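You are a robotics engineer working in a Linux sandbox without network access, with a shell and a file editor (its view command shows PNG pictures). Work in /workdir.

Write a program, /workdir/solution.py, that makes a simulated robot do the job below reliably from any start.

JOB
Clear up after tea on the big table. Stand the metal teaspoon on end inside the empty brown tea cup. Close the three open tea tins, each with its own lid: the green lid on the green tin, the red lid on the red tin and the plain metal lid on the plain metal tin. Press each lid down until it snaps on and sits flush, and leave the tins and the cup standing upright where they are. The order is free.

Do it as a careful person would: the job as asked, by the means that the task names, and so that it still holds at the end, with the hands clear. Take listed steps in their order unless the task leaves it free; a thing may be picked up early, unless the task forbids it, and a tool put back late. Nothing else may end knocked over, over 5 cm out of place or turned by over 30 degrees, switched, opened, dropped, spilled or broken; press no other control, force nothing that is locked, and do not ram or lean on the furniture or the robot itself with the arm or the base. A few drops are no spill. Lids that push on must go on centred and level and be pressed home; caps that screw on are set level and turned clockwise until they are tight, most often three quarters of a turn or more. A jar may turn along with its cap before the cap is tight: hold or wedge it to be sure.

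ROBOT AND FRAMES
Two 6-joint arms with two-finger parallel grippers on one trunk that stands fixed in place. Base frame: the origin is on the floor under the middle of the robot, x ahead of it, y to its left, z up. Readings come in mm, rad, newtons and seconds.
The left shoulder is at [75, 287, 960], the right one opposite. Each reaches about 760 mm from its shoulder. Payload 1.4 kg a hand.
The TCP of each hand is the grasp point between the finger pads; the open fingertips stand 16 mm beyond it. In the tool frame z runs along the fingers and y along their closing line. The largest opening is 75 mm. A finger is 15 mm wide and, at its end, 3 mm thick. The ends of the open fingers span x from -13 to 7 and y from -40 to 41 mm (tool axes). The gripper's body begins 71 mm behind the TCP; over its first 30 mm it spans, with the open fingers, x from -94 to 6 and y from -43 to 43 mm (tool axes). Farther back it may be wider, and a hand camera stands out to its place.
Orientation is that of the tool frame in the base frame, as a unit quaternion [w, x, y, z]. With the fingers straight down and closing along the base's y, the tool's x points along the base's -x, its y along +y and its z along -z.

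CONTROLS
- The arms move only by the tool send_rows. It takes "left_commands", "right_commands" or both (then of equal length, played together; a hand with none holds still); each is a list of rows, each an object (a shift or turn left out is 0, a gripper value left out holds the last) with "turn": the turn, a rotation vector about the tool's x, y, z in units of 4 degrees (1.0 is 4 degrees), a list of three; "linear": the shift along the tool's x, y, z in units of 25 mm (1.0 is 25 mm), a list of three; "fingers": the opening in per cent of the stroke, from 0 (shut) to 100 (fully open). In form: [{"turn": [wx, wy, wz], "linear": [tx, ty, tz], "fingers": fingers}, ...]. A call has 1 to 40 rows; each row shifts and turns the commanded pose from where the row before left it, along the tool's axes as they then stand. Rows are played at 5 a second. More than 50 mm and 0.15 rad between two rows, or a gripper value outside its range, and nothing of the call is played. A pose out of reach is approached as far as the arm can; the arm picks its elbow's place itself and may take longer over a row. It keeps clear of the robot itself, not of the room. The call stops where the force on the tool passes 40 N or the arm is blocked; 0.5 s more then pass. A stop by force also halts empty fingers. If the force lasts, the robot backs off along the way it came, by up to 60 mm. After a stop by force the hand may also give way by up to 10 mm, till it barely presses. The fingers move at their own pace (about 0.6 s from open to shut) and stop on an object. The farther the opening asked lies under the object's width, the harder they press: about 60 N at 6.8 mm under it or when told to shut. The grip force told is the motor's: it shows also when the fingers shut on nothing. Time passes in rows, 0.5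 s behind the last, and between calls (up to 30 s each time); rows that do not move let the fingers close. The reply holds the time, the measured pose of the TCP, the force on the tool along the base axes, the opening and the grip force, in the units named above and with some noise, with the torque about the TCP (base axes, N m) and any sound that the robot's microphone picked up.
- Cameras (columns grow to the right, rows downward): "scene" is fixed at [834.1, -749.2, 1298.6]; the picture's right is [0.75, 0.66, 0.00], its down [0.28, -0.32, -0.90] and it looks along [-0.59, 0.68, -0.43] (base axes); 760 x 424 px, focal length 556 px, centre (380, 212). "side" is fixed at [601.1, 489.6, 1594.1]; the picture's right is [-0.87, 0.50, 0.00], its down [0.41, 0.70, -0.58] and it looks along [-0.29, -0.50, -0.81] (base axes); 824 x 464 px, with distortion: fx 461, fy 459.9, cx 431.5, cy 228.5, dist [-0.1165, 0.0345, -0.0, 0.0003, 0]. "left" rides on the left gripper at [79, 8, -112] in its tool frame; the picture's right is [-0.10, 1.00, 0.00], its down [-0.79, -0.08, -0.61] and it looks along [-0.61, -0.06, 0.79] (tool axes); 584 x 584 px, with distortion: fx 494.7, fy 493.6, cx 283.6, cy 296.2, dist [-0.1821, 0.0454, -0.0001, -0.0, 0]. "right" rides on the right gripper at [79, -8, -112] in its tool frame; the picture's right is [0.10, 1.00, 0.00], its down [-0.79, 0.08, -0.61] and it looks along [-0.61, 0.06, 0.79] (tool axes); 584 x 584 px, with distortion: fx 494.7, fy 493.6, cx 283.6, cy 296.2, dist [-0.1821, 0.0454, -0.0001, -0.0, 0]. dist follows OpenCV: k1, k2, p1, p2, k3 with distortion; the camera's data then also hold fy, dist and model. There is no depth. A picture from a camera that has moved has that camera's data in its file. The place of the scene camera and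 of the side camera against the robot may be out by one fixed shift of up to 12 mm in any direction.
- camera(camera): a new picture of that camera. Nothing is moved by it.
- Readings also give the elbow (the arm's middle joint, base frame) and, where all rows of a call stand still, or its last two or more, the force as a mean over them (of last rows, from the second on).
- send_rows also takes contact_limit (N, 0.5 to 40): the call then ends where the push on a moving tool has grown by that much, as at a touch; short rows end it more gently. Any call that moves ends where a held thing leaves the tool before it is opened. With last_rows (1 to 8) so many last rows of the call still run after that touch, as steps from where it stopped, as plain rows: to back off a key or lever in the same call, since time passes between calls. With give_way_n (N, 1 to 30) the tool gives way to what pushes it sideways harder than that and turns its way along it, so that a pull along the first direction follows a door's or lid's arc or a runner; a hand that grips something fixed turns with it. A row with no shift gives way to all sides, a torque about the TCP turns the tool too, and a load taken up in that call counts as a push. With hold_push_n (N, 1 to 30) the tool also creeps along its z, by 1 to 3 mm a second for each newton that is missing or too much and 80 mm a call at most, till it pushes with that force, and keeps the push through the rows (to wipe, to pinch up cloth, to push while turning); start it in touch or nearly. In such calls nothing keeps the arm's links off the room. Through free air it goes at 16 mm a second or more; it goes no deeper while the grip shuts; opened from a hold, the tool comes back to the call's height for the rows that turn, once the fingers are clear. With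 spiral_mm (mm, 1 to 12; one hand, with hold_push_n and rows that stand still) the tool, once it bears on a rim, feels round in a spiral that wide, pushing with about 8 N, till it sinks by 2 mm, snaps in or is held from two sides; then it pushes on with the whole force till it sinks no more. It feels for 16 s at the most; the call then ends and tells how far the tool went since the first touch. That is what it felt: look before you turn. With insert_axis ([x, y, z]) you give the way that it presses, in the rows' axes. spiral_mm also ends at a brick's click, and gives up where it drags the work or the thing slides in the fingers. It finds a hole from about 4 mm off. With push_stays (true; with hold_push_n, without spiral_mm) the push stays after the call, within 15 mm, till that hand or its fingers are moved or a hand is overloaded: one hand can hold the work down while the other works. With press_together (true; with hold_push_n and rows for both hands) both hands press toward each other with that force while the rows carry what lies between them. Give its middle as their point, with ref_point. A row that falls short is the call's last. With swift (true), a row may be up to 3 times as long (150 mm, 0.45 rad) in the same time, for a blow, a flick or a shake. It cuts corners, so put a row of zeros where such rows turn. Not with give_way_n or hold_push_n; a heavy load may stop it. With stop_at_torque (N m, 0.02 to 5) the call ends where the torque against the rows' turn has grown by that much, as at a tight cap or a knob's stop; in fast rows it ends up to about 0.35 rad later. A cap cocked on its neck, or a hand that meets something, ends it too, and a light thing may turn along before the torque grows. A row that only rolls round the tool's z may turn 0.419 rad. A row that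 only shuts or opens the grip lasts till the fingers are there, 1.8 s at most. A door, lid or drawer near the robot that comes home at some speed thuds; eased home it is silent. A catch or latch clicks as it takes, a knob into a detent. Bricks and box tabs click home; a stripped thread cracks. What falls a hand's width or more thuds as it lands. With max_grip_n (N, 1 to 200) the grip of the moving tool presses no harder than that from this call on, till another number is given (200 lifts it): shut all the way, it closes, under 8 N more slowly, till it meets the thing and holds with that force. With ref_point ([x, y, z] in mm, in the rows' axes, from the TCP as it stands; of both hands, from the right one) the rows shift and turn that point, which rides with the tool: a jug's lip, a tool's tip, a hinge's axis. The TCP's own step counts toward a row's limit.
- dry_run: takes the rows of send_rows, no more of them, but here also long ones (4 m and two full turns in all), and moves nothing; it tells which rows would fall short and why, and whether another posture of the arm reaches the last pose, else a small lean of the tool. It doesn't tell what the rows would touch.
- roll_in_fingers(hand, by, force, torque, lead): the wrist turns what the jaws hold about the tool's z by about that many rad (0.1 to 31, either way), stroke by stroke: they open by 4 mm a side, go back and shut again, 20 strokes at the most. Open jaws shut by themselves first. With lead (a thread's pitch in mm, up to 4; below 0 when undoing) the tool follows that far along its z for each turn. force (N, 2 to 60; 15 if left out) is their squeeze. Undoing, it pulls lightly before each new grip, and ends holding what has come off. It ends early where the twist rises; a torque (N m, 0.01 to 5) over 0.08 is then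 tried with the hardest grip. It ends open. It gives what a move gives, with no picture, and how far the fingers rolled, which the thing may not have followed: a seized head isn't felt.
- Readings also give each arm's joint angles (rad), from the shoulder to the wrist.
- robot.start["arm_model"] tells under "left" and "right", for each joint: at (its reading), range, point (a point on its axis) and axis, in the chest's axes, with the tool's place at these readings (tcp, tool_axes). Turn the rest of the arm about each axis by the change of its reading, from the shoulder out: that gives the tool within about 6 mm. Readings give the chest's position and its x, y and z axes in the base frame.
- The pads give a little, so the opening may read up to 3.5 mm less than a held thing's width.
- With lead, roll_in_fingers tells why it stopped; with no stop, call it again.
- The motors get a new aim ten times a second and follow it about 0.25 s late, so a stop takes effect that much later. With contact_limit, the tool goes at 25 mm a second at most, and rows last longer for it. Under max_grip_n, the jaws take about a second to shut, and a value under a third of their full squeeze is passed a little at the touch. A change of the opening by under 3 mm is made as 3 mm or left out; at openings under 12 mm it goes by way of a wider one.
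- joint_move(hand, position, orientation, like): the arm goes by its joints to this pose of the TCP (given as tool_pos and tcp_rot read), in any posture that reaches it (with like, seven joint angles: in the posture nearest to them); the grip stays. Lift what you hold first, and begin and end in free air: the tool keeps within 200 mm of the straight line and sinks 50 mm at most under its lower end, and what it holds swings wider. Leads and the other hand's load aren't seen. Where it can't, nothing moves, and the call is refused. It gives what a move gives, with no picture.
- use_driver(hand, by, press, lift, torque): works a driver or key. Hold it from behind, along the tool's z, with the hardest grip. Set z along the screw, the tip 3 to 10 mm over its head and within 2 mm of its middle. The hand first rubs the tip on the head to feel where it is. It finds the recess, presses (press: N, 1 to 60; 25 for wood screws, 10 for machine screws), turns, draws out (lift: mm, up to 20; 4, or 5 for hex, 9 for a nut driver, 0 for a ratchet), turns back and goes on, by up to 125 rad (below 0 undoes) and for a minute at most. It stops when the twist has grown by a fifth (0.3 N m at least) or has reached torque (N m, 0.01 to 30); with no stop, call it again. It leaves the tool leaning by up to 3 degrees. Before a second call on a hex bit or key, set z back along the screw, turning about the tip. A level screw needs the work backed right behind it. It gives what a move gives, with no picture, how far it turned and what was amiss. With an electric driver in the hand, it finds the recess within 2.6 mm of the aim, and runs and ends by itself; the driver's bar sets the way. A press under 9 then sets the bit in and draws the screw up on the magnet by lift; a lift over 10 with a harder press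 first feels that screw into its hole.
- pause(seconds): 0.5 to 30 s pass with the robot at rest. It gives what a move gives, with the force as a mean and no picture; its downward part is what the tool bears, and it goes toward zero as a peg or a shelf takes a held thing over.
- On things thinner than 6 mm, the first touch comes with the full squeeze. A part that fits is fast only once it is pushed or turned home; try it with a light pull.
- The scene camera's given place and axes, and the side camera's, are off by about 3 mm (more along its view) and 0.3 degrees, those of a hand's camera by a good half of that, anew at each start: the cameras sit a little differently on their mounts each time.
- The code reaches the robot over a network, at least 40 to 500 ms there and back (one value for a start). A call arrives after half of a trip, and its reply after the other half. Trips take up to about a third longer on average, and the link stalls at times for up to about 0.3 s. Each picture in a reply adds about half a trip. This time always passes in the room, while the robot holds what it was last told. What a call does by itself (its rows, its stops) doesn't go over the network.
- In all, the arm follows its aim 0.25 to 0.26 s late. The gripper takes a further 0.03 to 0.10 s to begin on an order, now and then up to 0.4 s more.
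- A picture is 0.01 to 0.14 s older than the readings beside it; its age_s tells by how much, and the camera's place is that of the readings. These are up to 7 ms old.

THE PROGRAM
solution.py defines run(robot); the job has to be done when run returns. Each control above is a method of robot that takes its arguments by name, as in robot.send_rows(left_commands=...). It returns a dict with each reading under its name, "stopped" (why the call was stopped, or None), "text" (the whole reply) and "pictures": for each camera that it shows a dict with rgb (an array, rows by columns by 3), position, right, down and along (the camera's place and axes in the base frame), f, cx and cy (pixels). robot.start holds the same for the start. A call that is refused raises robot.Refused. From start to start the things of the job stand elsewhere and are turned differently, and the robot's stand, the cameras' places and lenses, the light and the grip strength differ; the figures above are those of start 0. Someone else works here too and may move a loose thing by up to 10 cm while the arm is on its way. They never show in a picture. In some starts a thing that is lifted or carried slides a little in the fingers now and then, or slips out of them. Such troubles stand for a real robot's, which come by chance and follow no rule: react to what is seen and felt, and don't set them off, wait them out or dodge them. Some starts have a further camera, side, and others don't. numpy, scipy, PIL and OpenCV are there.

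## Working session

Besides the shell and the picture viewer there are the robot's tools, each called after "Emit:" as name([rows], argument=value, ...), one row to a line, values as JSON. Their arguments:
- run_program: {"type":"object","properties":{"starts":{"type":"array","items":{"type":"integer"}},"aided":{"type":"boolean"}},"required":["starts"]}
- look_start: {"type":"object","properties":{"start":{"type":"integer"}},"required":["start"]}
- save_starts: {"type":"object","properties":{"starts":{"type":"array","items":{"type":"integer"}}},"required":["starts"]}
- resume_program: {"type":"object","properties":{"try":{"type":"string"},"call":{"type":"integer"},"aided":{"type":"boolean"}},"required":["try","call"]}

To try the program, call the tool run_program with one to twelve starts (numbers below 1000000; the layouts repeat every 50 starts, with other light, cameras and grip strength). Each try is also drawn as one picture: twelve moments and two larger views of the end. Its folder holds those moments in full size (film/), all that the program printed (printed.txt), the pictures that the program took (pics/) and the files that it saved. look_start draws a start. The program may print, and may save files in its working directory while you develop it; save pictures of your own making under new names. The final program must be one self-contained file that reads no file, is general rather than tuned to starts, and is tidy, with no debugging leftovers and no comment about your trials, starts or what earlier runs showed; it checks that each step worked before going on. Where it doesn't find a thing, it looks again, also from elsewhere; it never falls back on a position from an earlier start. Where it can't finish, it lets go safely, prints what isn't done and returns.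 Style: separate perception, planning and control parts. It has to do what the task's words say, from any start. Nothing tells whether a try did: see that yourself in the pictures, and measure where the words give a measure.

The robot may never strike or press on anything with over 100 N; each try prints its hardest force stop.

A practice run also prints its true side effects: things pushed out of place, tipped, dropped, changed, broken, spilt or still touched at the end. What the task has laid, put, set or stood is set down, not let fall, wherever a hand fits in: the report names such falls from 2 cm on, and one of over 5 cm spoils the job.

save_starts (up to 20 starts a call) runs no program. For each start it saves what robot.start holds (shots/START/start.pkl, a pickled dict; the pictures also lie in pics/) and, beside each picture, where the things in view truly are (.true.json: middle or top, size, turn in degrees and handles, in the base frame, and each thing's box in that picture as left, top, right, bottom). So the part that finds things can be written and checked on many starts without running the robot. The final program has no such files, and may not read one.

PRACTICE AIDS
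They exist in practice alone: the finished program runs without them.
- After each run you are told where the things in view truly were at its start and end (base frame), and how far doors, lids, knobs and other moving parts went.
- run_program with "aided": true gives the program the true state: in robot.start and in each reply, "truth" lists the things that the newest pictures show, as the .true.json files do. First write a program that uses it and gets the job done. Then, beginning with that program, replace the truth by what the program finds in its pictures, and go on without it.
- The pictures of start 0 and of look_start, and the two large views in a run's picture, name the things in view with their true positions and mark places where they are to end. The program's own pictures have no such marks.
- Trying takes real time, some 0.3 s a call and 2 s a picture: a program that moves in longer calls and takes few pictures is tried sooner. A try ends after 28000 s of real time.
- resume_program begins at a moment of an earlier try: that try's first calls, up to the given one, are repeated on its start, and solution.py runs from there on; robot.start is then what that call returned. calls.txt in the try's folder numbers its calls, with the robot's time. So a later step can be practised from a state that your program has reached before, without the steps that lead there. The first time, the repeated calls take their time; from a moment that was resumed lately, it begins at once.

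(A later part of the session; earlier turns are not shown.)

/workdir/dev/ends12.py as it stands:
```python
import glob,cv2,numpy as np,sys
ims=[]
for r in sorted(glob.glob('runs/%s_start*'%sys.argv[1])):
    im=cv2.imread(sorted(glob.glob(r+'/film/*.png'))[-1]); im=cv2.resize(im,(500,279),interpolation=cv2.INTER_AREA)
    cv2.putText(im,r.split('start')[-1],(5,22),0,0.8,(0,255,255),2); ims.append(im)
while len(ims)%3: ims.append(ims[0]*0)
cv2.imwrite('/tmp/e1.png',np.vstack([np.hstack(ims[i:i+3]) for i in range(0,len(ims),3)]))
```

Emit:
run_program(starts=[1000,1003,1004,1007,1010,1012,1017,1022,1033,1039,1044,1048], aided=false)

```text
start 1000: the program ran to its end; ended at 469 s after 232 calls; force stops 0; side effects: none; picture: runs/062_start1000/film.png
truly, at the start (base frame, mm): tea caddy middle [542.0, -261.0, 794.0], turned -133.0 degrees; tea caddy middle [521.0, 68.0, 794.0], turned 67.0 degrees; tea tin middle [540.0, -119.0, 805.0], turned -172.0 degrees; teaspoon middle [438.0, -45.0, 747.0], turned 91.0 degrees; brown tea cup middle [484.0, 301.0, 779.0], turned -99.0 degrees; tea caddy lid middle [400.0, 90.0, 754.0], turned 90.0 degrees; tea caddy lid middle [400.0, -290.0, 754.0], turned 90.0 degrees; tea tin lid middle [390.0, -170.0, 754.0], turned 90.0 degrees
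truly, at the end (base frame, mm): tea caddy middle [538.0, -261.0, 794.0], turned -132.0 degrees; tea caddy middle [515.0, 69.0, 794.0], turned 64.0 degrees; tea tin middle [538.0, -120.0, 805.0], turned -172.0 degrees; teaspoon middle [497.0, 278.0, 811.0], turned 116.0 degrees; brown tea cup middle [484.0, 301.0, 779.0], turned -99.0 degrees; tea caddy lid middle [538.0, -261.0, 839.0], turned 89.0 degrees; kitchen timer middle [450.0, 785.0, 915.0], turned -180.0 degrees; kitchen timer start key middle [416.0, 809.0, 930.0], slid to -0.0 (shut 0.0, open 3.0); kitchen timer seconds key middle [450.0, 809.0, 930.0], slid to -0.0 (shut 0.0, open 3.0); takoyaki griddle switch middle [611.0, -390.0, 770.0], turned to -0.0 degrees (shut 0.0, open 20.0); pickle press screw middle [680.0, 521.0, 980.0], turned to 0.0 degrees (shut 0.0, open 2160.0); pickle press spindle middle [680.0, 530.0, 947.0], slid to 0.0 (shut 0.0, open 121.0)
truly, parts that move: takoyaki griddle switch turns from 0 (shut) to 20 (open) degrees: -0 at the start, -0 to -0 on the way, -0 at the end; coffee mill crank turns from 0 (shut) to 360 (open) degrees: -0 at the start, -0 to -0 on the way, -0 at the end; coffee mill drawer slides from 0 (shut) to 70 (open) mm: -0 at the start, -0 to -0 on the way, -0 at the end; pickle press screw turns from 0 (shut) to 2160 (open) degrees: 0 at the start, 0 to 0 on the way, 0 at the end; pickle press spindle slides from 0 (shut) to 121 (open) mm: 0 at the start, 0 to 0 on the way, 0 at the end; pickle press plate slides from 0 (shut) to 25 (open) mm: -0 at the start, -0 to -0 on the way, -0 at the end; toaster browning dial turns from 0 (shut) to 250 (open) degrees: 100 at the start, 100 to 100 on the way, 100 at the end; kitchen timer start key slides from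 0 (shut) to 3 (open) mm: -0 at the start, -0 to -0 on the way, -0 at the end
spoon: stopped in row 11 (right hand): the held thing left the tool; the commanded pose is now the measured one
spoon: stopped in row 5 (left hand): the held thing left the tool; the commanded pose is now the measured one
all done

start 1003: the program ran to its end; ended at 499 s after 255 calls; force stops 0; side effects: none; picture: runs/062_start1003/film.png
truly, at the start (base frame, mm): tea caddy middle [521.0, -322.0, 794.0], turned -70.0 degrees; tea caddy middle [511.0, 82.0, 794.0], turned -81.0 degrees; tea tin middle [497.0, -134.0, 805.0], turned -75.0 degrees; teaspoon middle [429.0, -31.0, 747.0], turned 178.0 degrees; brown tea cup middle [397.0, 216.0, 779.0], turned -139.0 degrees; tea caddy lid middle [400.0, 90.0, 754.0], turned 90.0 degrees; tea tin lid middle [390.0, -170.0, 754.0], turned 90.0 degrees; tea caddy lid middle [400.0, -290.0, 754.0], turned 90.0 degrees
truly, at the end (base frame, mm): tea caddy middle [518.0, -320.0, 794.0], turned -73.0 degrees; tea caddy middle [506.0, 85.0, 794.0], turned -80.0 degrees; tea tin middle [495.0, -134.0, 805.0], turned -75.0 degrees; teaspoon middle [404.0, 230.0, 804.0], turned -108.0 degrees; brown tea cup middle [396.0, 214.0, 779.0], turned -139.0 degrees; tea caddy lid middle [518.0, -320.0, 839.0], turned 85.0 degrees; kitchen timer middle [450.0, 785.0, 915.0], turned -180.0 degrees; kitchen timer start key middle [416.0, 809.0, 930.0], slid to -0.0 (shut 0.0, open 3.0); kitchen timer seconds key middle [450.0, 809.0, 930.0], slid to -0.0 (shut 0.0, open 3.0); tea tin lid middle [495.0, -134.0, 861.0], turned 92.0 degrees; takoyaki griddle switch middle [611.0, -390.0, 770.0], turned to -0.0 degrees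 (shut 0.0, open 20.0); pickle press screw middle [680.0, 521.0, 980.0], turned to 0.0 degrees (shut 0.0, open 2160.0); kitchen timer minute key middle [484.0, 809.0, 930.0], slid to -0.0 (shut 0.0, open 3.0); pickle press spindle middle [680.0, 530.0, 947.0], slid to 0.0 (shut 0.0, open 121.0); pickle press plate middle [680.0, 530.0, 875.0], slid to -0.0 (shut 0.0, open 25.0)
truly, parts that move: takoyaki griddle switch turns from 0 (shut) to 20 (open) degrees: -0 at the start, -0 to -0 on the way, -0 at the end; coffee mill crank turns from 0 (shut) to 360 (open) degrees: -0 at the start, -0 to -0 on the way, -0 at the end; coffee mill drawer slides from 0 (shut) to 70 (open) mm: -0 at the start, -0 to -0 on the way, -0 at the end; pickle press screw turns from 0 (shut) to 2160 (open) degrees: 0 at the start, 0 to 0 on the way, 0 at the end; pickle press spindle slides from 0 (shut) to 121 (open) mm: 0 at the start, 0 to 0 on the way, 0 at the end; pickle press plate slides from 0 (shut) to 25 (open) mm: -0 at the start, -0 to -0 on the way, -0 at the end; kitchen timer start key slides from 0 (shut) to 3 (open) mm: -0 at the start, -0 to -0 on the way, -0 at the end; kitchen timer seconds key slides from 0 (shut) to 3 (open) mm: -0 at the start, -0 to -0 on the way, -0 at the end
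spoon: the spoon is not where it was
spoon: stopped in row 6 (right hand): the held thing left the tool; the commanded pose is now the measured one
all done

start 1004: the program ran to its end; ended at 258 s after 152 calls; force stops 0; side effects: none; picture: runs/062_start1004/film.png
truly, at the start (base frame, mm): tea caddy middle [534.0, -262.0, 794.0], turned -162.0 degrees; tea caddy middle [518.0, 164.0, 794.0], turned -4.0 degrees; tea tin middle [537.0, -131.0, 805.0], turned -157.0 degrees; teaspoon middle [486.0, -49.0, 747.0], turned -6.0 degrees; brown tea cup middle [526.0, 316.0, 779.0], turned -161.0 degrees; tea caddy lid middle [400.0, 140.0, 754.0], turned 90.0 degrees; tea tin lid middle [390.0, -120.0, 754.0], turned 90.0 degrees; tea caddy lid middle [400.0, -240.0, 754.0], turned 90.0 degrees
truly, at the end (base frame, mm): tea caddy middle [533.0, -261.0, 794.0], turned -165.0 degrees; tea caddy middle [511.0, 167.0, 794.0], turned -12.0 degrees; tea tin middle [536.0, -133.0, 805.0], turned -158.0 degrees; teaspoon middle [534.0, 294.0, 808.0], turned 124.0 degrees; brown tea cup middle [526.0, 316.0, 779.0], turned -161.0 degrees; tea caddy lid middle [533.0, -261.0, 839.0], turned 84.0 degrees; tea caddy lid middle [511.0, 167.0, 839.0], turned 90.0 degrees; takoyaki griddle switch middle [611.0, -340.0, 770.0], turned to -0.0 degrees (shut 0.0, open 20.0); tea tin lid middle [536.0, -133.0, 861.0], turned 80.0 degrees; kitchen timer middle [450.0, 835.0, 915.0], turned -180.0 degrees; pickle press screw middle [680.0, 571.0, 980.0], turned to 0.0 degrees (shut 0.0, open 2160.0)
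truly, parts that move: takoyaki griddle switch turns from 0 (shut) to 20 (open) degrees: -0 at the start, -0 to -0 on the way, -0 at the end; coffee mill crank turns from 0 (shut) to 360 (open) degrees: -0 at the start, -0 to -0 on the way, -0 at the end; coffee mill drawer slides from 0 (shut) to 70 (open) mm: -0 at the start, -0 to -0 on the way, -0 at the end; pickle press screw turns from 0 (shut) to 2160 (open) degrees: 0 at the start, 0 to 0 on the way, 0 at the end; pickle press spindle slides from 0 (shut) to 121 (open) mm: 0 at the start, 0 to 0 on the way, 0 at the end; pickle press plate slides from 0 (shut) to 25 (open) mm: -0 at the start, -0 to -0 on the way, -0 at the end; kitchen timer start key slides from 0 (shut) to 3 (open) mm: -0 at the start, -0 to -0 on the way, -0 at the end; portable gas stove cartridge lever slides from 0 (shut) to 30 (open) mm: 0 at the start, 0 to 0 on the way, 0 at the end
all done

start 1007: the program ran to its end; ended at 323 s after 183 calls; force stops 0; side effects: none; picture: runs/062_start1007/film.png
truly, at the start (base frame, mm): tea caddy middle [530.0, -171.0, 794.0], turned 139.0 degrees; tea caddy middle [492.0, 238.0, 794.0], turned -80.0 degrees; tea tin middle [552.0, -14.0, 805.0], turned 100.0 degrees; teaspoon middle [387.0, 96.0, 747.0], turned -159.0 degrees; brown tea cup middle [444.0, 352.0, 779.0], turned -123.0 degrees; tea caddy lid middle [400.0, 190.0, 754.0], turned 90.0 degrees; tea tin lid middle [390.0, -70.0, 754.0], turned 90.0 degrees; tea caddy lid middle [400.0, -190.0, 754.0], turned 90.0 degrees; takoyaki griddle switch middle [611.0, -290.0, 770.0], turned to -0.0 degrees (shut 0.0, open 20.0); coffee mill crank middle [690.0, 302.0, 907.0], turned to -0.0 degrees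 (shut 0.0, open 360.0); portable gas stove cartridge lever middle [606.0, -633.0, 785.0], slid to 0.0 (shut 0.0, open 30.0); green tea cup middle [650.0, -10.0, 779.0], turned 90.0 degrees; sesame mortar middle [680.0, 140.0, 772.0], turned 90.0 degrees
truly, at the end (base frame, mm): tea caddy middle [526.0, -173.0, 794.0], turned 140.0 degrees; tea caddy middle [489.0, 239.0, 794.0], turned -81.0 degrees; tea tin middle [552.0, -14.0, 805.0], turned 100.0 degrees; teaspoon middle [449.0, 329.0, 809.0], turned 103.0 degrees; brown tea cup middle [444.0, 352.0, 779.0], turned -123.0 degrees; tea caddy lid middle [489.0, 239.0, 839.0], turned 57.0 degrees; tea caddy lid middle [526.0, -173.0, 839.0], turned 81.0 degrees; portable gas stove cartridge lever middle [606.0, -633.0, 785.0], slid to 0.0 (shut 0.0, open 30.0); takoyaki griddle switch middle [611.0, -290.0, 770.0], turned to -0.0 degrees (shut 0.0, open 20.0)
truly, parts that move: takoyaki griddle switch turns from 0 (shut) to 20 (open) degrees: -0 at the start, -0 to -0 on the way, -0 at the end; coffee mill crank turns from 0 (shut) to 360 (open) degrees: -0 at the start, -0 to -0 on the way, -0 at the end; portable gas stove cartridge lever slides from 0 (shut) to 30 (open) mm: 0 at the start, 0 to 0 on the way, 0 at the end; coffee mill drawer slides from 0 (shut) to 70 (open) mm: -0 at the start, -0 to -0 on the way, -0 at the end; portable gas stove gas pointer turns from 0 (shut) to 60 (open) degrees: -0 at the start, -0 to -0 on the way, -0 at the end; toaster browning dial turns from 0 (shut) to 250 (open) degrees: 100 at the start, 100 to 100 on the way, 100 at the end; pickle press screw turns from 0 (shut) to 2160 (open) degrees: 0 at the start, 0 to 0 on the way, 0 at the end
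all done

start 1010: the program ran to its end; ended at 323 s after 172 calls; force stops 0; side effects: none; picture: runs/062_start1010/film.png
truly, at the start (base frame, mm): tea caddy middle [468.0, -257.0, 794.0], turned 41.0 degrees; tea caddy middle [482.0, 118.0, 794.0], turned 180.0 degrees; tea tin middle [470.0, 14.0, 805.0], turned -109.0 degrees; teaspoon middle [344.0, 56.0, 747.0], turned -130.0 degrees; brown tea cup middle [460.0, 244.0, 779.0], turned 160.0 degrees; tea caddy lid middle [350.0, 190.0, 754.0], turned 90.0 degrees; tea tin lid middle [340.0, -70.0, 754.0], turned 90.0 degrees; tea caddy lid middle [350.0, -190.0, 754.0], turned 90.0 degrees; portable gas stove cartridge lever middle [556.0, -633.0, 785.0], slid to 0.0 (shut 0.0, open 30.0); portable gas stove gas pointer middle [568.0, -586.0, 765.0], turned to -0.0 degrees (shut 0.0, open 60.0); takoyaki griddle switch middle [561.0, -290.0, 770.0], turned to -0.0 degrees (shut 0.0, open 20.0); green tea cup middle [600.0, -10.0, 779.0], turned 90.0 degrees; sesame mortar middle [630.0, 140.0, 772.0], turned 90.0 degrees; portable stove knob middle [557.0, -710.0, 783.0], turned to 0.0 degrees (shut 0.0, open 150.0)
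truly, at the end (base frame, mm): tea caddy middle [465.0, -256.0, 794.0], turned 39.0 degrees; tea caddy middle [478.0, 121.0, 794.0], turned 172.0 degrees; tea tin middle [468.0, 13.0, 805.0], turned -108.0 degrees; teaspoon middle [467.0, 218.0, 813.0], turned 103.0 degrees; brown tea cup middle [460.0, 244.0, 779.0], turned 160.0 degrees; tea caddy lid middle [465.0, -256.0, 839.0], turned 54.0 degrees; portable gas stove cartridge lever middle [556.0, -633.0, 785.0], slid to 0.0 (shut 0.0, open 30.0); takoyaki griddle switch middle [561.0, -290.0, 770.0], turned to -0.0 degrees (shut 0.0, open 20.0); coffee mill crank middle [640.0, 303.0, 907.0], turned to -0.0 degrees (shut 0.0, open 360.0); tea caddy lid middle [478.0, 121.0, 839.0], turned 107.0 degrees; portable stove knob middle [557.0, -710.0, 783.0], turned to 0.0 degrees (shut 0.0, open 150.0); coffee mill middle [640.0, 360.0, 808.0], turned -90.0 degrees; coffee mill drawer middle [630.0, 360.0, 765.0], slid to -0.0 (shut 0.0, open 70.0)
truly, parts that move: portable gas stove cartridge lever slides from 0 (shut) to 30 (open) mm: 0 at the start, 0 to 0 on the way, 0 at the end; portable gas stove gas pointer turns from 0 (shut) to 60 (open) degrees: -0 at the start, -0 to -0 on the way, -0 at the end; takoyaki griddle switch turns from 0 (shut) to 20 (open) degrees: -0 at the start, -0 to -0 on the way, -0 at the end; portable stove knob turns from 0 (shut) to 150 (open) degrees: 0 at the start, 0 to 0 on the way, 0 at the end; coffee mill crank turns from 0 (shut) to 360 (open) degrees: -0 at the start, -0 to -0 on the way, -0 at the end; coffee mill drawer slides from 0 (shut) to 70 (open) mm: -0 at the start, -0 to -0 on the way, -0 at the end; pickle press plate slides from 0 (shut) to 25 (open)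 mm: -0 at the start, -0 to -0 on the way, -0 at the end; pickle press spindle slides from 0 (shut) to 121 (open) mm: 0 at the start, 0 to 0 on the way, 0 at the end
all done

start 1012: the program ran to its end; ended at 307 s after 179 calls; force stops 0; side effects: none; picture: runs/062_start1012/film.png
truly, at the start (base frame, mm): tea caddy middle [579.0, -144.0, 794.0], turned -143.0 degrees; tea caddy middle [571.0, 159.0, 794.0], turned -34.0 degrees; tea tin middle [535.0, -22.0, 805.0], turned 165.0 degrees; teaspoon middle [430.0, 108.0, 747.0], turned -166.0 degrees; brown tea cup middle [447.0, 285.0, 779.0], turned -96.0 degrees; tea caddy lid middle [450.0, 190.0, 754.0], turned 90.0 degrees; tea tin lid middle [440.0, -70.0, 754.0], turned 90.0 degrees; tea caddy lid middle [450.0, -190.0, 754.0], turned 90.0 degrees
truly, at the end (base frame, mm): tea caddy middle [576.0, -144.0, 794.0], turned -131.0 degrees; tea caddy middle [567.0, 160.0, 794.0], turned -30.0 degrees; tea tin middle [533.0, -23.0, 805.0], turned 166.0 degrees; teaspoon middle [451.0, 308.0, 807.0], turned -103.0 degrees; brown tea cup middle [447.0, 285.0, 779.0], turned -96.0 degrees; tea caddy lid middle [567.0, 160.0, 839.0], turned 46.0 degrees
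truly, parts that move: coffee mill crank turns from 0 (shut) to 360 (open) degrees: -0 at the start, -0 to -0 on the way, -0 at the end; coffee mill drawer slides from 0 (shut) to 70 (open) mm: -0 at the start, -0 to -0 on the way, -0 at the end; takoyaki griddle switch turns from 0 (shut) to 20 (open) degrees: -0 at the start, -0 to -0 on the way, -0 at the end; portable gas stove cartridge lever slides from 0 (shut) to 30 (open) mm: 0 at the start, 0 to 0 on the way, 0 at the end; pickle press plate slides from 0 (shut) to 25 (open) mm: -0 at the start, -0 to -0 on the way, -0 at the end
spoon: a pose was out of reach
all done

start 1017: the program ran to its end; ended at 398 s after 183 calls; force stops 0; side effects: none; picture: runs/062_start1017/film.png
truly, at the start (base frame, mm): tea caddy middle [519.0, -248.0, 794.0], turned 120.0 degrees; tea caddy middle [530.0, 79.0, 794.0], turned -48.0 degrees; tea tin middle [507.0, -74.0, 805.0], turned -169.0 degrees; teaspoon middle [387.0, 5.0, 747.0], turned 111.0 degrees; brown tea cup middle [447.0, 311.0, 779.0], turned -19.0 degrees; tea caddy lid middle [400.0, 140.0, 754.0], turned 90.0 degrees; tea tin lid middle [390.0, -120.0, 754.0], turned 90.0 degrees; tea caddy lid middle [400.0, -240.0, 754.0], turned 90.0 degrees
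truly, at the end (base frame, mm): tea caddy middle [516.0, -246.0, 794.0], turned 113.0 degrees; tea caddy middle [524.0, 81.0, 794.0], turned -52.0 degrees; tea tin middle [503.0, -75.0, 805.0], turned -169.0 degrees; teaspoon middle [457.0, 289.0, 809.0], turned 99.0 degrees; brown tea cup middle [447.0, 311.0, 779.0], turned -19.0 degrees; tea caddy lid middle [516.0, -246.0, 839.0], turned 87.0 degrees; takoyaki griddle switch middle [611.0, -340.0, 770.0], turned to -0.0 degrees (shut 0.0, open 20.0)
truly, parts that move: coffee mill crank turns from 0 (shut) to 360 (open) degrees: -0 at the start, -0 to -0 on the way, -0 at the end; coffee mill drawer slides from 0 (shut) to 70 (open) mm: -0 at the start, -0 to -0 on the way, -0 at the end; pickle press screw turns from 0 (shut) to 2160 (open) degrees: 0 at the start, 0 to 0 on the way, 0 at the end; pickle press plate slides from 0 (shut) to 25 (open) mm: -0 at the start, -0 to -0 on the way, -0 at the end; takoyaki griddle switch turns from 0 (shut) to 20 (open) degrees: -0 at the start, -0 to -0 on the way, -0 at the end; portable gas stove cartridge lever slides from 0 (shut) to 30 (open) mm: 0 at the start, 0 to 0 on the way, 0 at the end; pickle press spindle slides from 0 (shut) to 121 (open) mm: 0 at the start, 0 to 0 on the way, 0 at the end
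spoon: the spoon is not where it was
all done

start 1022: the program ran to its end; ended at 435 s after 233 calls; force stops 0; side effects: none; picture: runs/062_start1022/film.png
truly, at the start (base frame, mm): tea caddy middle [497.0, -267.0, 794.0], turned -65.0 degrees; tea caddy middle [443.0, 114.0, 794.0], turned 172.0 degrees; tea tin middle [456.0, -33.0, 805.0], turned 123.0 degrees; teaspoon middle [333.0, 18.0, 747.0], turned 119.0 degrees; brown tea cup middle [477.0, 270.0, 779.0], turned 45.0 degrees; tea caddy lid middle [350.0, 140.0, 754.0], turned 90.0 degrees; tea caddy lid middle [350.0, -240.0, 754.0], turned 90.0 degrees; tea tin lid middle [340.0, -120.0, 754.0], turned 90.0 degrees; coffee mill crank middle [640.0, 253.0, 907.0], turned to -0.0 degrees (shut 0.0, open 360.0); sesame mortar middle [630.0, 90.0, 772.0], turned 90.0 degrees; pestle middle [630.0, 196.0, 753.0], turned 91.0 degrees; takoyaki griddle switch middle [561.0, -340.0, 770.0], turned to -0.0 degrees (shut 0.0, open 20.0); portable gas stove cartridge lever middle [556.0, -683.0, 785.0], slid to 0.0 (shut 0.0, open 30.0); green tea cup middle [600.0, -60.0, 779.0], turned 90.0 degrees; coffee mill middle [640.0, 310.0, 808.0], turned -90.0 degrees
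truly, at the end (base frame, mm): tea caddy middle [496.0, -265.0, 794.0], turned -73.0 degrees; tea caddy middle [435.0, 117.0, 794.0], turned 173.0 degrees; tea tin middle [455.0, -34.0, 805.0], turned 123.0 degrees; teaspoon middle [478.0, 288.0, 804.0], turned -82.0 degrees; brown tea cup middle [477.0, 270.0, 779.0], turned 45.0 degrees; tea caddy lid middle [496.0, -265.0, 839.0], turned 60.0 degrees; pickle press screw middle [630.0, 571.0, 980.0], turned to 0.0 degrees (shut 0.0, open 2160.0); takoyaki griddle switch middle [561.0, -340.0, 770.0], turned to -0.0 degrees (shut 0.0, open 20.0); pickle press spindle middle [630.0, 580.0, 947.0], slid to 0.0 (shut 0.0, open 121.0); tea caddy lid middle [435.0, 117.0, 839.0], turned 101.0 degrees; pickle press plate middle [630.0, 580.0, 875.0], slid to -0.0 (shut 0.0, open 25.0); kitchen timer middle [400.0, 835.0, 915.0], turned -180.0 degrees; kitchen timer start key middle [366.0, 859.0, 930.0], slid to -0.0 (shut 0.0, open 3.0); portable gas stove cartridge lever middle [556.0, -683.0, 785.0], slid to 0.0 (shut 0.0, open 30.0); coffee mill crank middle [640.0, 253.0, 907.0], turned to -0.0 degrees (shut 0.0, open 360.0); pickle press middle [630.0, 580.0, 848.0], turned -90.0 degrees
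truly, parts that move: coffee mill crank turns from 0 (shut) to 360 (open) degrees: -0 at the start, -0 to -0 on the way, -0 at the end; takoyaki griddle switch turns from 0 (shut) to 20 (open) degrees: -0 at the start, -0 to -0 on the way, -0 at the end; portable gas stove cartridge lever slides from 0 (shut) to 30 (open) mm: 0 at the start, 0 to 0 on the way, 0 at the end; coffee mill drawer slides from 0 (shut) to 70 (open) mm: -0 at the start, -0 to -0 on the way, -0 at the end; pickle press plate slides from 0 (shut) to 25 (open) mm: -0 at the start, -0 to -0 on the way, -0 at the end; kitchen timer start key slides from 0 (shut) to 3 (open) mm: -0 at the start, -0 to -0 on the way, -0 at the end; kitchen timer seconds key slides from 0 (shut) to 3 (open) mm: -0 at the start, -0 to -0 on the way, -0 at the end; pickle press screw turns from 0 (shut) to 2160 (open) degrees: 0 at the start, 0 to 0 on the way, 0 at the end
spoon: stopped in row 11 (left hand): the held thing left the tool; the commanded pose is now the measured one
all done

start 1033: the program ran to its end; ended at 417 s after 209 calls; force stops 0; side effects: none; picture: runs/062_start1033/film.png
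truly, at the start (base frame, mm): tea caddy middle [565.0, -302.0, 794.0], turned 134.0 degrees; tea caddy middle [585.0, 38.0, 794.0], turned 36.0 degrees; tea tin middle [570.0, -115.0, 805.0], turned -124.0 degrees; teaspoon middle [426.0, -59.0, 747.0], turned -164.0 degrees; brown tea cup middle [564.0, 292.0, 779.0], turned -177.0 degrees; tea caddy lid middle [450.0, 90.0, 754.0], turned 90.0 degrees; tea tin lid middle [440.0, -170.0, 754.0], turned 90.0 degrees; tea caddy lid middle [450.0, -290.0, 754.0], turned 90.0 degrees
truly, at the end (base frame, mm): tea caddy middle [561.0, -302.0, 794.0], turned 138.0 degrees; tea caddy middle [580.0, 42.0, 794.0], turned 33.0 degrees; tea tin middle [570.0, -115.0, 805.0], turned -124.0 degrees; teaspoon middle [569.0, 313.0, 806.0], turned -95.0 degrees; brown tea cup middle [564.0, 292.0, 779.0], turned -177.0 degrees; tea caddy lid middle [561.0, -302.0, 839.0], turned 89.0 degrees; kitchen timer middle [500.0, 785.0, 915.0], turned -180.0 degrees; kitchen timer start key middle [466.0, 809.0, 930.0], slid to -0.0 (shut 0.0, open 3.0); kitchen timer seconds key middle [500.0, 809.0, 930.0], slid to -0.0 (shut 0.0, open 3.0)
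truly, parts that move: coffee mill crank turns from 0 (shut) to 360 (open) degrees: -0 at the start, -0 to -0 on the way, -0 at the end; coffee mill drawer slides from 0 (shut) to 70 (open) mm: -0 at the start, -0 to -0 on the way, -0 at the end; pickle press screw turns from 0 (shut) to 2160 (open) degrees: 0 at the start, 0 to 0 on the way, 0 at the end; pickle press spindle slides from 0 (shut) to 121 (open) mm: 0 at the start, 0 to 0 on the way, 0 at the end; pickle press plate slides from 0 (shut) to 25 (open) mm: -0 at the start, -0 to -0 on the way, -0 at the end; kitchen timer start key slides from 0 (shut) to 3 (open) mm: -0 at the start, -0 to -0 on the way, -0 at the end; kitchen timer seconds key slides from 0 (shut) to 3 (open) mm: -0 at the start, -0 to -0 on the way, -0 at the end; takoyaki griddle switch turns from 0 (shut) to 20 (open) degrees: -0 at the start, -0 to -0 on the way, -0 at the end
spoon: stopped in row 5 (right hand): the held thing left the tool; the commanded pose is now the measured one
all done

start 1039: the program ran to its end; ended at 338 s after 183 calls; force stops 0; side effects: none; picture: runs/062_start1039/film.png
truly, at the start (base frame, mm): tea caddy middle [498.0, -259.0, 794.0], turned -45.0 degrees; tea caddy middle [491.0, 50.0, 794.0], turned 97.0 degrees; tea tin middle [511.0, -145.0, 805.0], turned 3.0 degrees; teaspoon middle [413.0, -121.0, 747.0], turned 87.0 degrees; brown tea cup middle [511.0, 237.0, 779.0], turned 167.0 degrees; tea caddy lid middle [350.0, 90.0, 754.0], turned 90.0 degrees; tea tin lid middle [340.0, -170.0, 754.0], turned 90.0 degrees; tea caddy lid middle [350.0, -290.0, 754.0], turned 90.0 degrees; takoyaki griddle switch middle [561.0, -390.0, 770.0], turned to -0.0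 degrees (shut 0.0, open 20.0); coffee mill crank middle [640.0, 203.0, 907.0], turned to -0.0 degrees (shut 0.0, open 360.0); green tea cup middle [600.0, -110.0, 779.0], turned 90.0 degrees; sesame mortar middle [630.0, 40.0, 772.0], turned 90.0 degrees
truly, at the end (base frame, mm): tea caddy middle [492.0, -260.0, 794.0], turned -49.0 degrees; tea caddy middle [489.0, 50.0, 794.0], turned 98.0 degrees; tea tin middle [510.0, -145.0, 805.0], turned 3.0 degrees; teaspoon middle [517.0, 210.0, 813.0], turned 103.0 degrees; brown tea cup middle [511.0, 237.0, 779.0], turned 167.0 degrees; tea caddy lid middle [492.0, -260.0, 839.0], turned 61.0 degrees; takoyaki griddle switch middle [561.0, -390.0, 770.0], turned to -0.0 degrees (shut 0.0, open 20.0); pickle press screw middle [630.0, 521.0, 980.0], turned to 0.0 degrees (shut 0.0, open 2160.0); pickle press spindle middle [630.0, 530.0, 947.0], slid to 0.0 (shut 0.0, open 121.0); pickle press plate middle [630.0, 530.0, 875.0], slid to -0.0 (shut 0.0, open 25.0); tea tin lid middle [510.0, -145.0, 861.0], turned 74.0 degrees; pickle press middle [630.0, 530.0, 848.0], turned -90.0 degrees; portable gas stove gas pointer middle [568.0, -686.0, 765.0], turned to -0.0 degrees (shut 0.0, open 60.0)
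truly, parts that move: takoyaki griddle switch turns from 0 (shut) to 20 (open) degrees: -0 at the start, -0 to -0 on the way, -0 at the end; coffee mill crank turns from 0 (shut) to 360 (open) degrees: -0 at the start, -0 to -0 on the way, -0 at the end; coffee mill drawer slides from 0 (shut) to 70 (open) mm: -0 at the start, -0 to -0 on the way, -0 at the end; pickle press screw turns from 0 (shut) to 2160 (open) degrees: 0 at the start, 0 to 0 on the way, 0 at the end; pickle press spindle slides from 0 (shut) to 121 (open) mm: 0 at the start, 0 to 0 on the way, 0 at the end; pickle press plate slides from 0 (shut) to 25 (open) mm: -0 at the start, -0 to -0 on the way, -0 at the end; toaster browning dial turns from 0 (shut) to 250 (open) degrees: 100 at the start, 100 to 100 on the way, 100 at the end; portable gas stove gas pointer turns from 0 (shut) to 60 (open) degrees: -0 at the start, -0 to -0 on the way, -0 at the end
all done

start 1044: the program ran to its end; ended at 423 s after 208 calls; force stops 0; side effects: none; picture: runs/062_start1044/film.png
truly, at the start (base frame, mm): tea caddy middle [516.0, -324.0, 794.0], turned -123.0 degrees; tea caddy middle [505.0, 73.0, 794.0], turned -125.0 degrees; tea tin middle [494.0, -116.0, 805.0], turned 66.0 degrees; teaspoon middle [367.0, -51.0, 747.0], turned -108.0 degrees; brown tea cup middle [485.0, 185.0, 779.0], turned -16.0 degrees; tea caddy lid middle [400.0, 90.0, 754.0], turned 90.0 degrees; tea tin lid middle [390.0, -170.0, 754.0], turned 90.0 degrees; tea caddy lid middle [400.0, -290.0, 754.0], turned 90.0 degrees
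truly, at the end (base frame, mm): tea caddy middle [516.0, -323.0, 794.0], turned -131.0 degrees; tea caddy middle [501.0, 77.0, 794.0], turned -139.0 degrees; tea tin middle [492.0, -116.0, 805.0], turned 65.0 degrees; teaspoon middle [484.0, 165.0, 805.0], turned 85.0 degrees; brown tea cup middle [485.0, 185.0, 779.0], turned -16.0 degrees; tea caddy lid middle [516.0, -323.0, 839.0], turned 83.0 degrees; kitchen timer middle [450.0, 785.0, 915.0], turned -180.0 degrees; kitchen timer start key middle [416.0, 809.0, 930.0], slid to -0.0 (shut 0.0, open 3.0); kitchen timer seconds key middle [450.0, 809.0, 930.0], slid to -0.0 (shut 0.0, open 3.0); takoyaki griddle switch middle [611.0, -390.0, 770.0], turned to -0.0 degrees (shut 0.0, open 20.0); tea tin lid middle [492.0, -116.0, 861.0], turned 81.0 degrees; pickle press screw middle [680.0, 521.0, 980.0], turned to 0.0 degrees (shut 0.0, open 2160.0); kitchen timer minute key middle [484.0, 809.0, 930.0], slid to -0.0 (shut 0.0, open 3.0); pickle press spindle middle [680.0, 530.0, 947.0], slid to 0.0 (shut 0.0, open 121.0); pickle press plate middle [680.0, 530.0, 875.0], slid to -0.0 (shut 0.0, open 25.0)
truly, parts that move: takoyaki griddle switch turns from 0 (shut) to 20 (open) degrees: -0 at the start, -0 to -0 on the way, -0 at the end; coffee mill crank turns from 0 (shut) to 360 (open) degrees: -0 at the start, -0 to -0 on the way, -0 at the end; coffee mill drawer slides from 0 (shut) to 70 (open) mm: -0 at the start, -0 to -0 on the way, -0 at the end; pickle press screw turns from 0 (shut) to 2160 (open) degrees: 0 at the start, 0 to 0 on the way, 0 at the end; pickle press spindle slides from 0 (shut) to 121 (open) mm: 0 at the start, 0 to 0 on the way, 0 at the end; pickle press plate slides from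 0 (shut) to 25 (open) mm: -0 at the start, -0 to -0 on the way, -0 at the end; kitchen timer start key slides from 0 (shut) to 3 (open) mm: -0 at the start, -0 to -0 on the way, -0 at the end; kitchen timer seconds key slides from 0 (shut) to 3 (open) mm: -0 at the start, -0 to -0 on the way, -0 at the end
spoon: the spoon is not where it was
all done

start 1048: the program ran to its end; ended at 325 s after 157 calls; force stops 0; side effects: none; picture: runs/062_start1048/film.png
truly, at the start (base frame, mm): tea caddy middle [537.0, -345.0, 794.0], turned -76.0 degrees; tea caddy middle [510.0, 50.0, 794.0], turned 54.0 degrees; tea tin middle [530.0, -88.0, 805.0], turned -8.0 degrees; teaspoon middle [396.0, -58.0, 747.0], turned 17.0 degrees; brown tea cup middle [424.0, 190.0, 779.0], turned 38.0 degrees; tea caddy lid middle [400.0, 90.0, 754.0], turned 90.0 degrees; tea tin lid middle [390.0, -170.0, 754.0], turned 90.0 degrees; tea caddy lid middle [400.0, -290.0, 754.0], turned 90.0 degrees
truly, at the end (base frame, mm): tea caddy middle [532.0, -343.0, 794.0], turned -82.0 degrees; tea caddy middle [504.0, 45.0, 794.0], turned 59.0 degrees; tea tin middle [530.0, -88.0, 805.0], turned -9.0 degrees; teaspoon middle [428.0, 215.0, 810.0], turned -104.0 degrees; brown tea cup middle [424.0, 190.0, 779.0], turned 38.0 degrees; tea caddy lid middle [532.0, -343.0, 839.0], turned 82.0 degrees; kitchen timer middle [450.0, 785.0, 915.0], turned -180.0 degrees; kitchen timer start key middle [416.0, 809.0, 930.0], slid to -0.0 (shut 0.0, open 3.0); kitchen timer seconds key middle [450.0, 809.0, 930.0], slid to -0.0 (shut 0.0, open 3.0); takoyaki griddle switch middle [611.0, -390.0, 770.0], turned to -0.0 degrees (shut 0.0, open 20.0); kitchen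 timer minute key middle [484.0, 809.0, 930.0], slid to -0.0 (shut 0.0, open 3.0); pickle press screw middle [680.0, 521.0, 980.0], turned to 0.0 degrees (shut 0.0, open 2160.0); pickle press spindle middle [680.0, 530.0, 947.0], slid to 0.0 (shut 0.0, open 121.0); pickle press plate middle [680.0, 530.0, 875.0], slid to -0.0 (shut 0.0, open 25.0)
truly, parts that move: takoyaki griddle switch turns from 0 (shut) to 20 (open) degrees: -0 at the start, -0 to -0 on the way, -0 at the end; coffee mill crank turns from 0 (shut) to 360 (open) degrees: -0 at the start, -0 to -0 on the way, -0 at the end; coffee mill drawer slides from 0 (shut) to 70 (open) mm: -0 at the start, -0 to -0 on the way, -0 at the end; pickle press screw turns from 0 (shut) to 2160 (open) degrees: 0 at the start, 0 to 0 on the way, 0 at the end; pickle press spindle slides from 0 (shut) to 121 (open) mm: 0 at the start, 0 to 0 on the way, 0 at the end; pickle press plate slides from 0 (shut) to 25 (open) mm: -0 at the start, -0 to -0 on the way, -0 at the end; kitchen timer start key slides from 0 (shut) to 3 (open) mm: -0 at the start, -0 to -0 on the way, -0 at the end; kitchen timer seconds key slides from 0 (shut) to 3 (open) mm: -0 at the start, -0 to -0 on the way, -0 at the end
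all done
```

```bash
cd /workdir && python dev/ends12.py 062; sed -n '118,179p' runs/062_start1012/calls.txt | awk '{printf "%s:%s:%s ",$1,$2,substr($4,1,4)}'; echo; ls runs/062_start1012/pics | grep png | tail -14 | tr '\n' ' '; cmp solution.py dev/final_v33.py && echo same
```

```text
118:188.6:send 119:189.5:send 120:191.9:send 121:193.1:send 122:194.3:send 123:195.4:send 124:196.6:send 125:197.8:send 126:199.0:send 127:202.9:send 128:203.9:send 129:204.9:send 130:207.1:send 131:207.2:came 132:214.0:send 133:218.2:send 134:218.2:came 135:222.6:send 136:226.3:send 137:226.4:came 138:227.7:send 139:228.6:send 140:231.4:send 141:232.4:send 142:233.4:send 143:234.6:send 144:236.3:send 145:240.5:send 146:241.5:send 147:243.7:send 148:244.7:send 149:245.6:send 150:247.0:send 151:248.2:send 152:249.2:send 153:251.0:send 154:251.8:join 155:260.4:send 156:263.7:send 157:263.8:came 158:269.1:send 159:269.1:came 160:270.2:came 161:271.5:send 162:277.7:send 163:277.8:came 164:281.0:send 165:282.0:send 166:282.9:send 167:284.1:send 168:285.9:send 169:289.9:send 170:290.0:came 171:292.8:send 172:293.8:send 173:294.7:send 174:296.3:send 175:297.3:send 176:298.5:send 177:300.9:send 178:300.9:came 179:306.5:send 
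119_left.png 123_left.png 129_left.png 134_left.png 138_left.png 158_left.png 162_right.png 165_right.png 188_left.png 190_left.png 191_scene.png 194_left.png 202_scene.png 210_left.png same
```

View /tmp/e1.png

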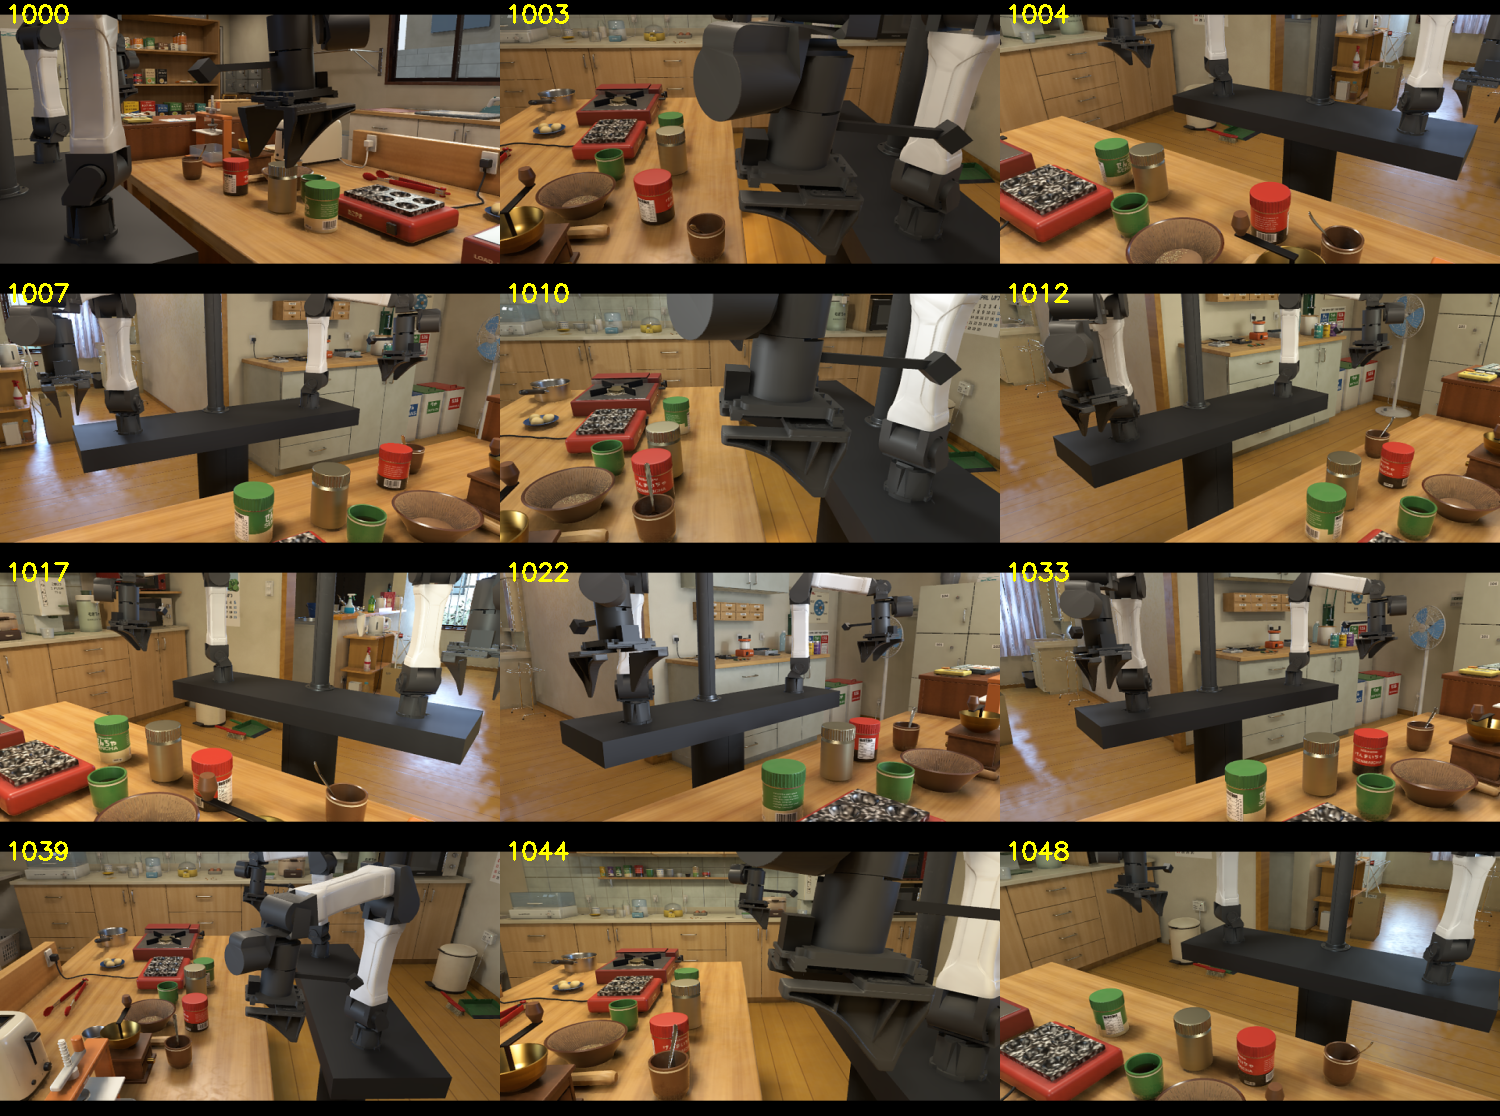

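```bash
cd /workdir && cmp solution.py dev/final_v33.py && echo identical && python3 -m py_compile solution.py && echo compiles && wc -l solution.py && grep -nE "open\(|pickle|np\.load|imread|imwrite|truth" solution.py | head
```

```text
identical
compiles
1925 solution.py
```

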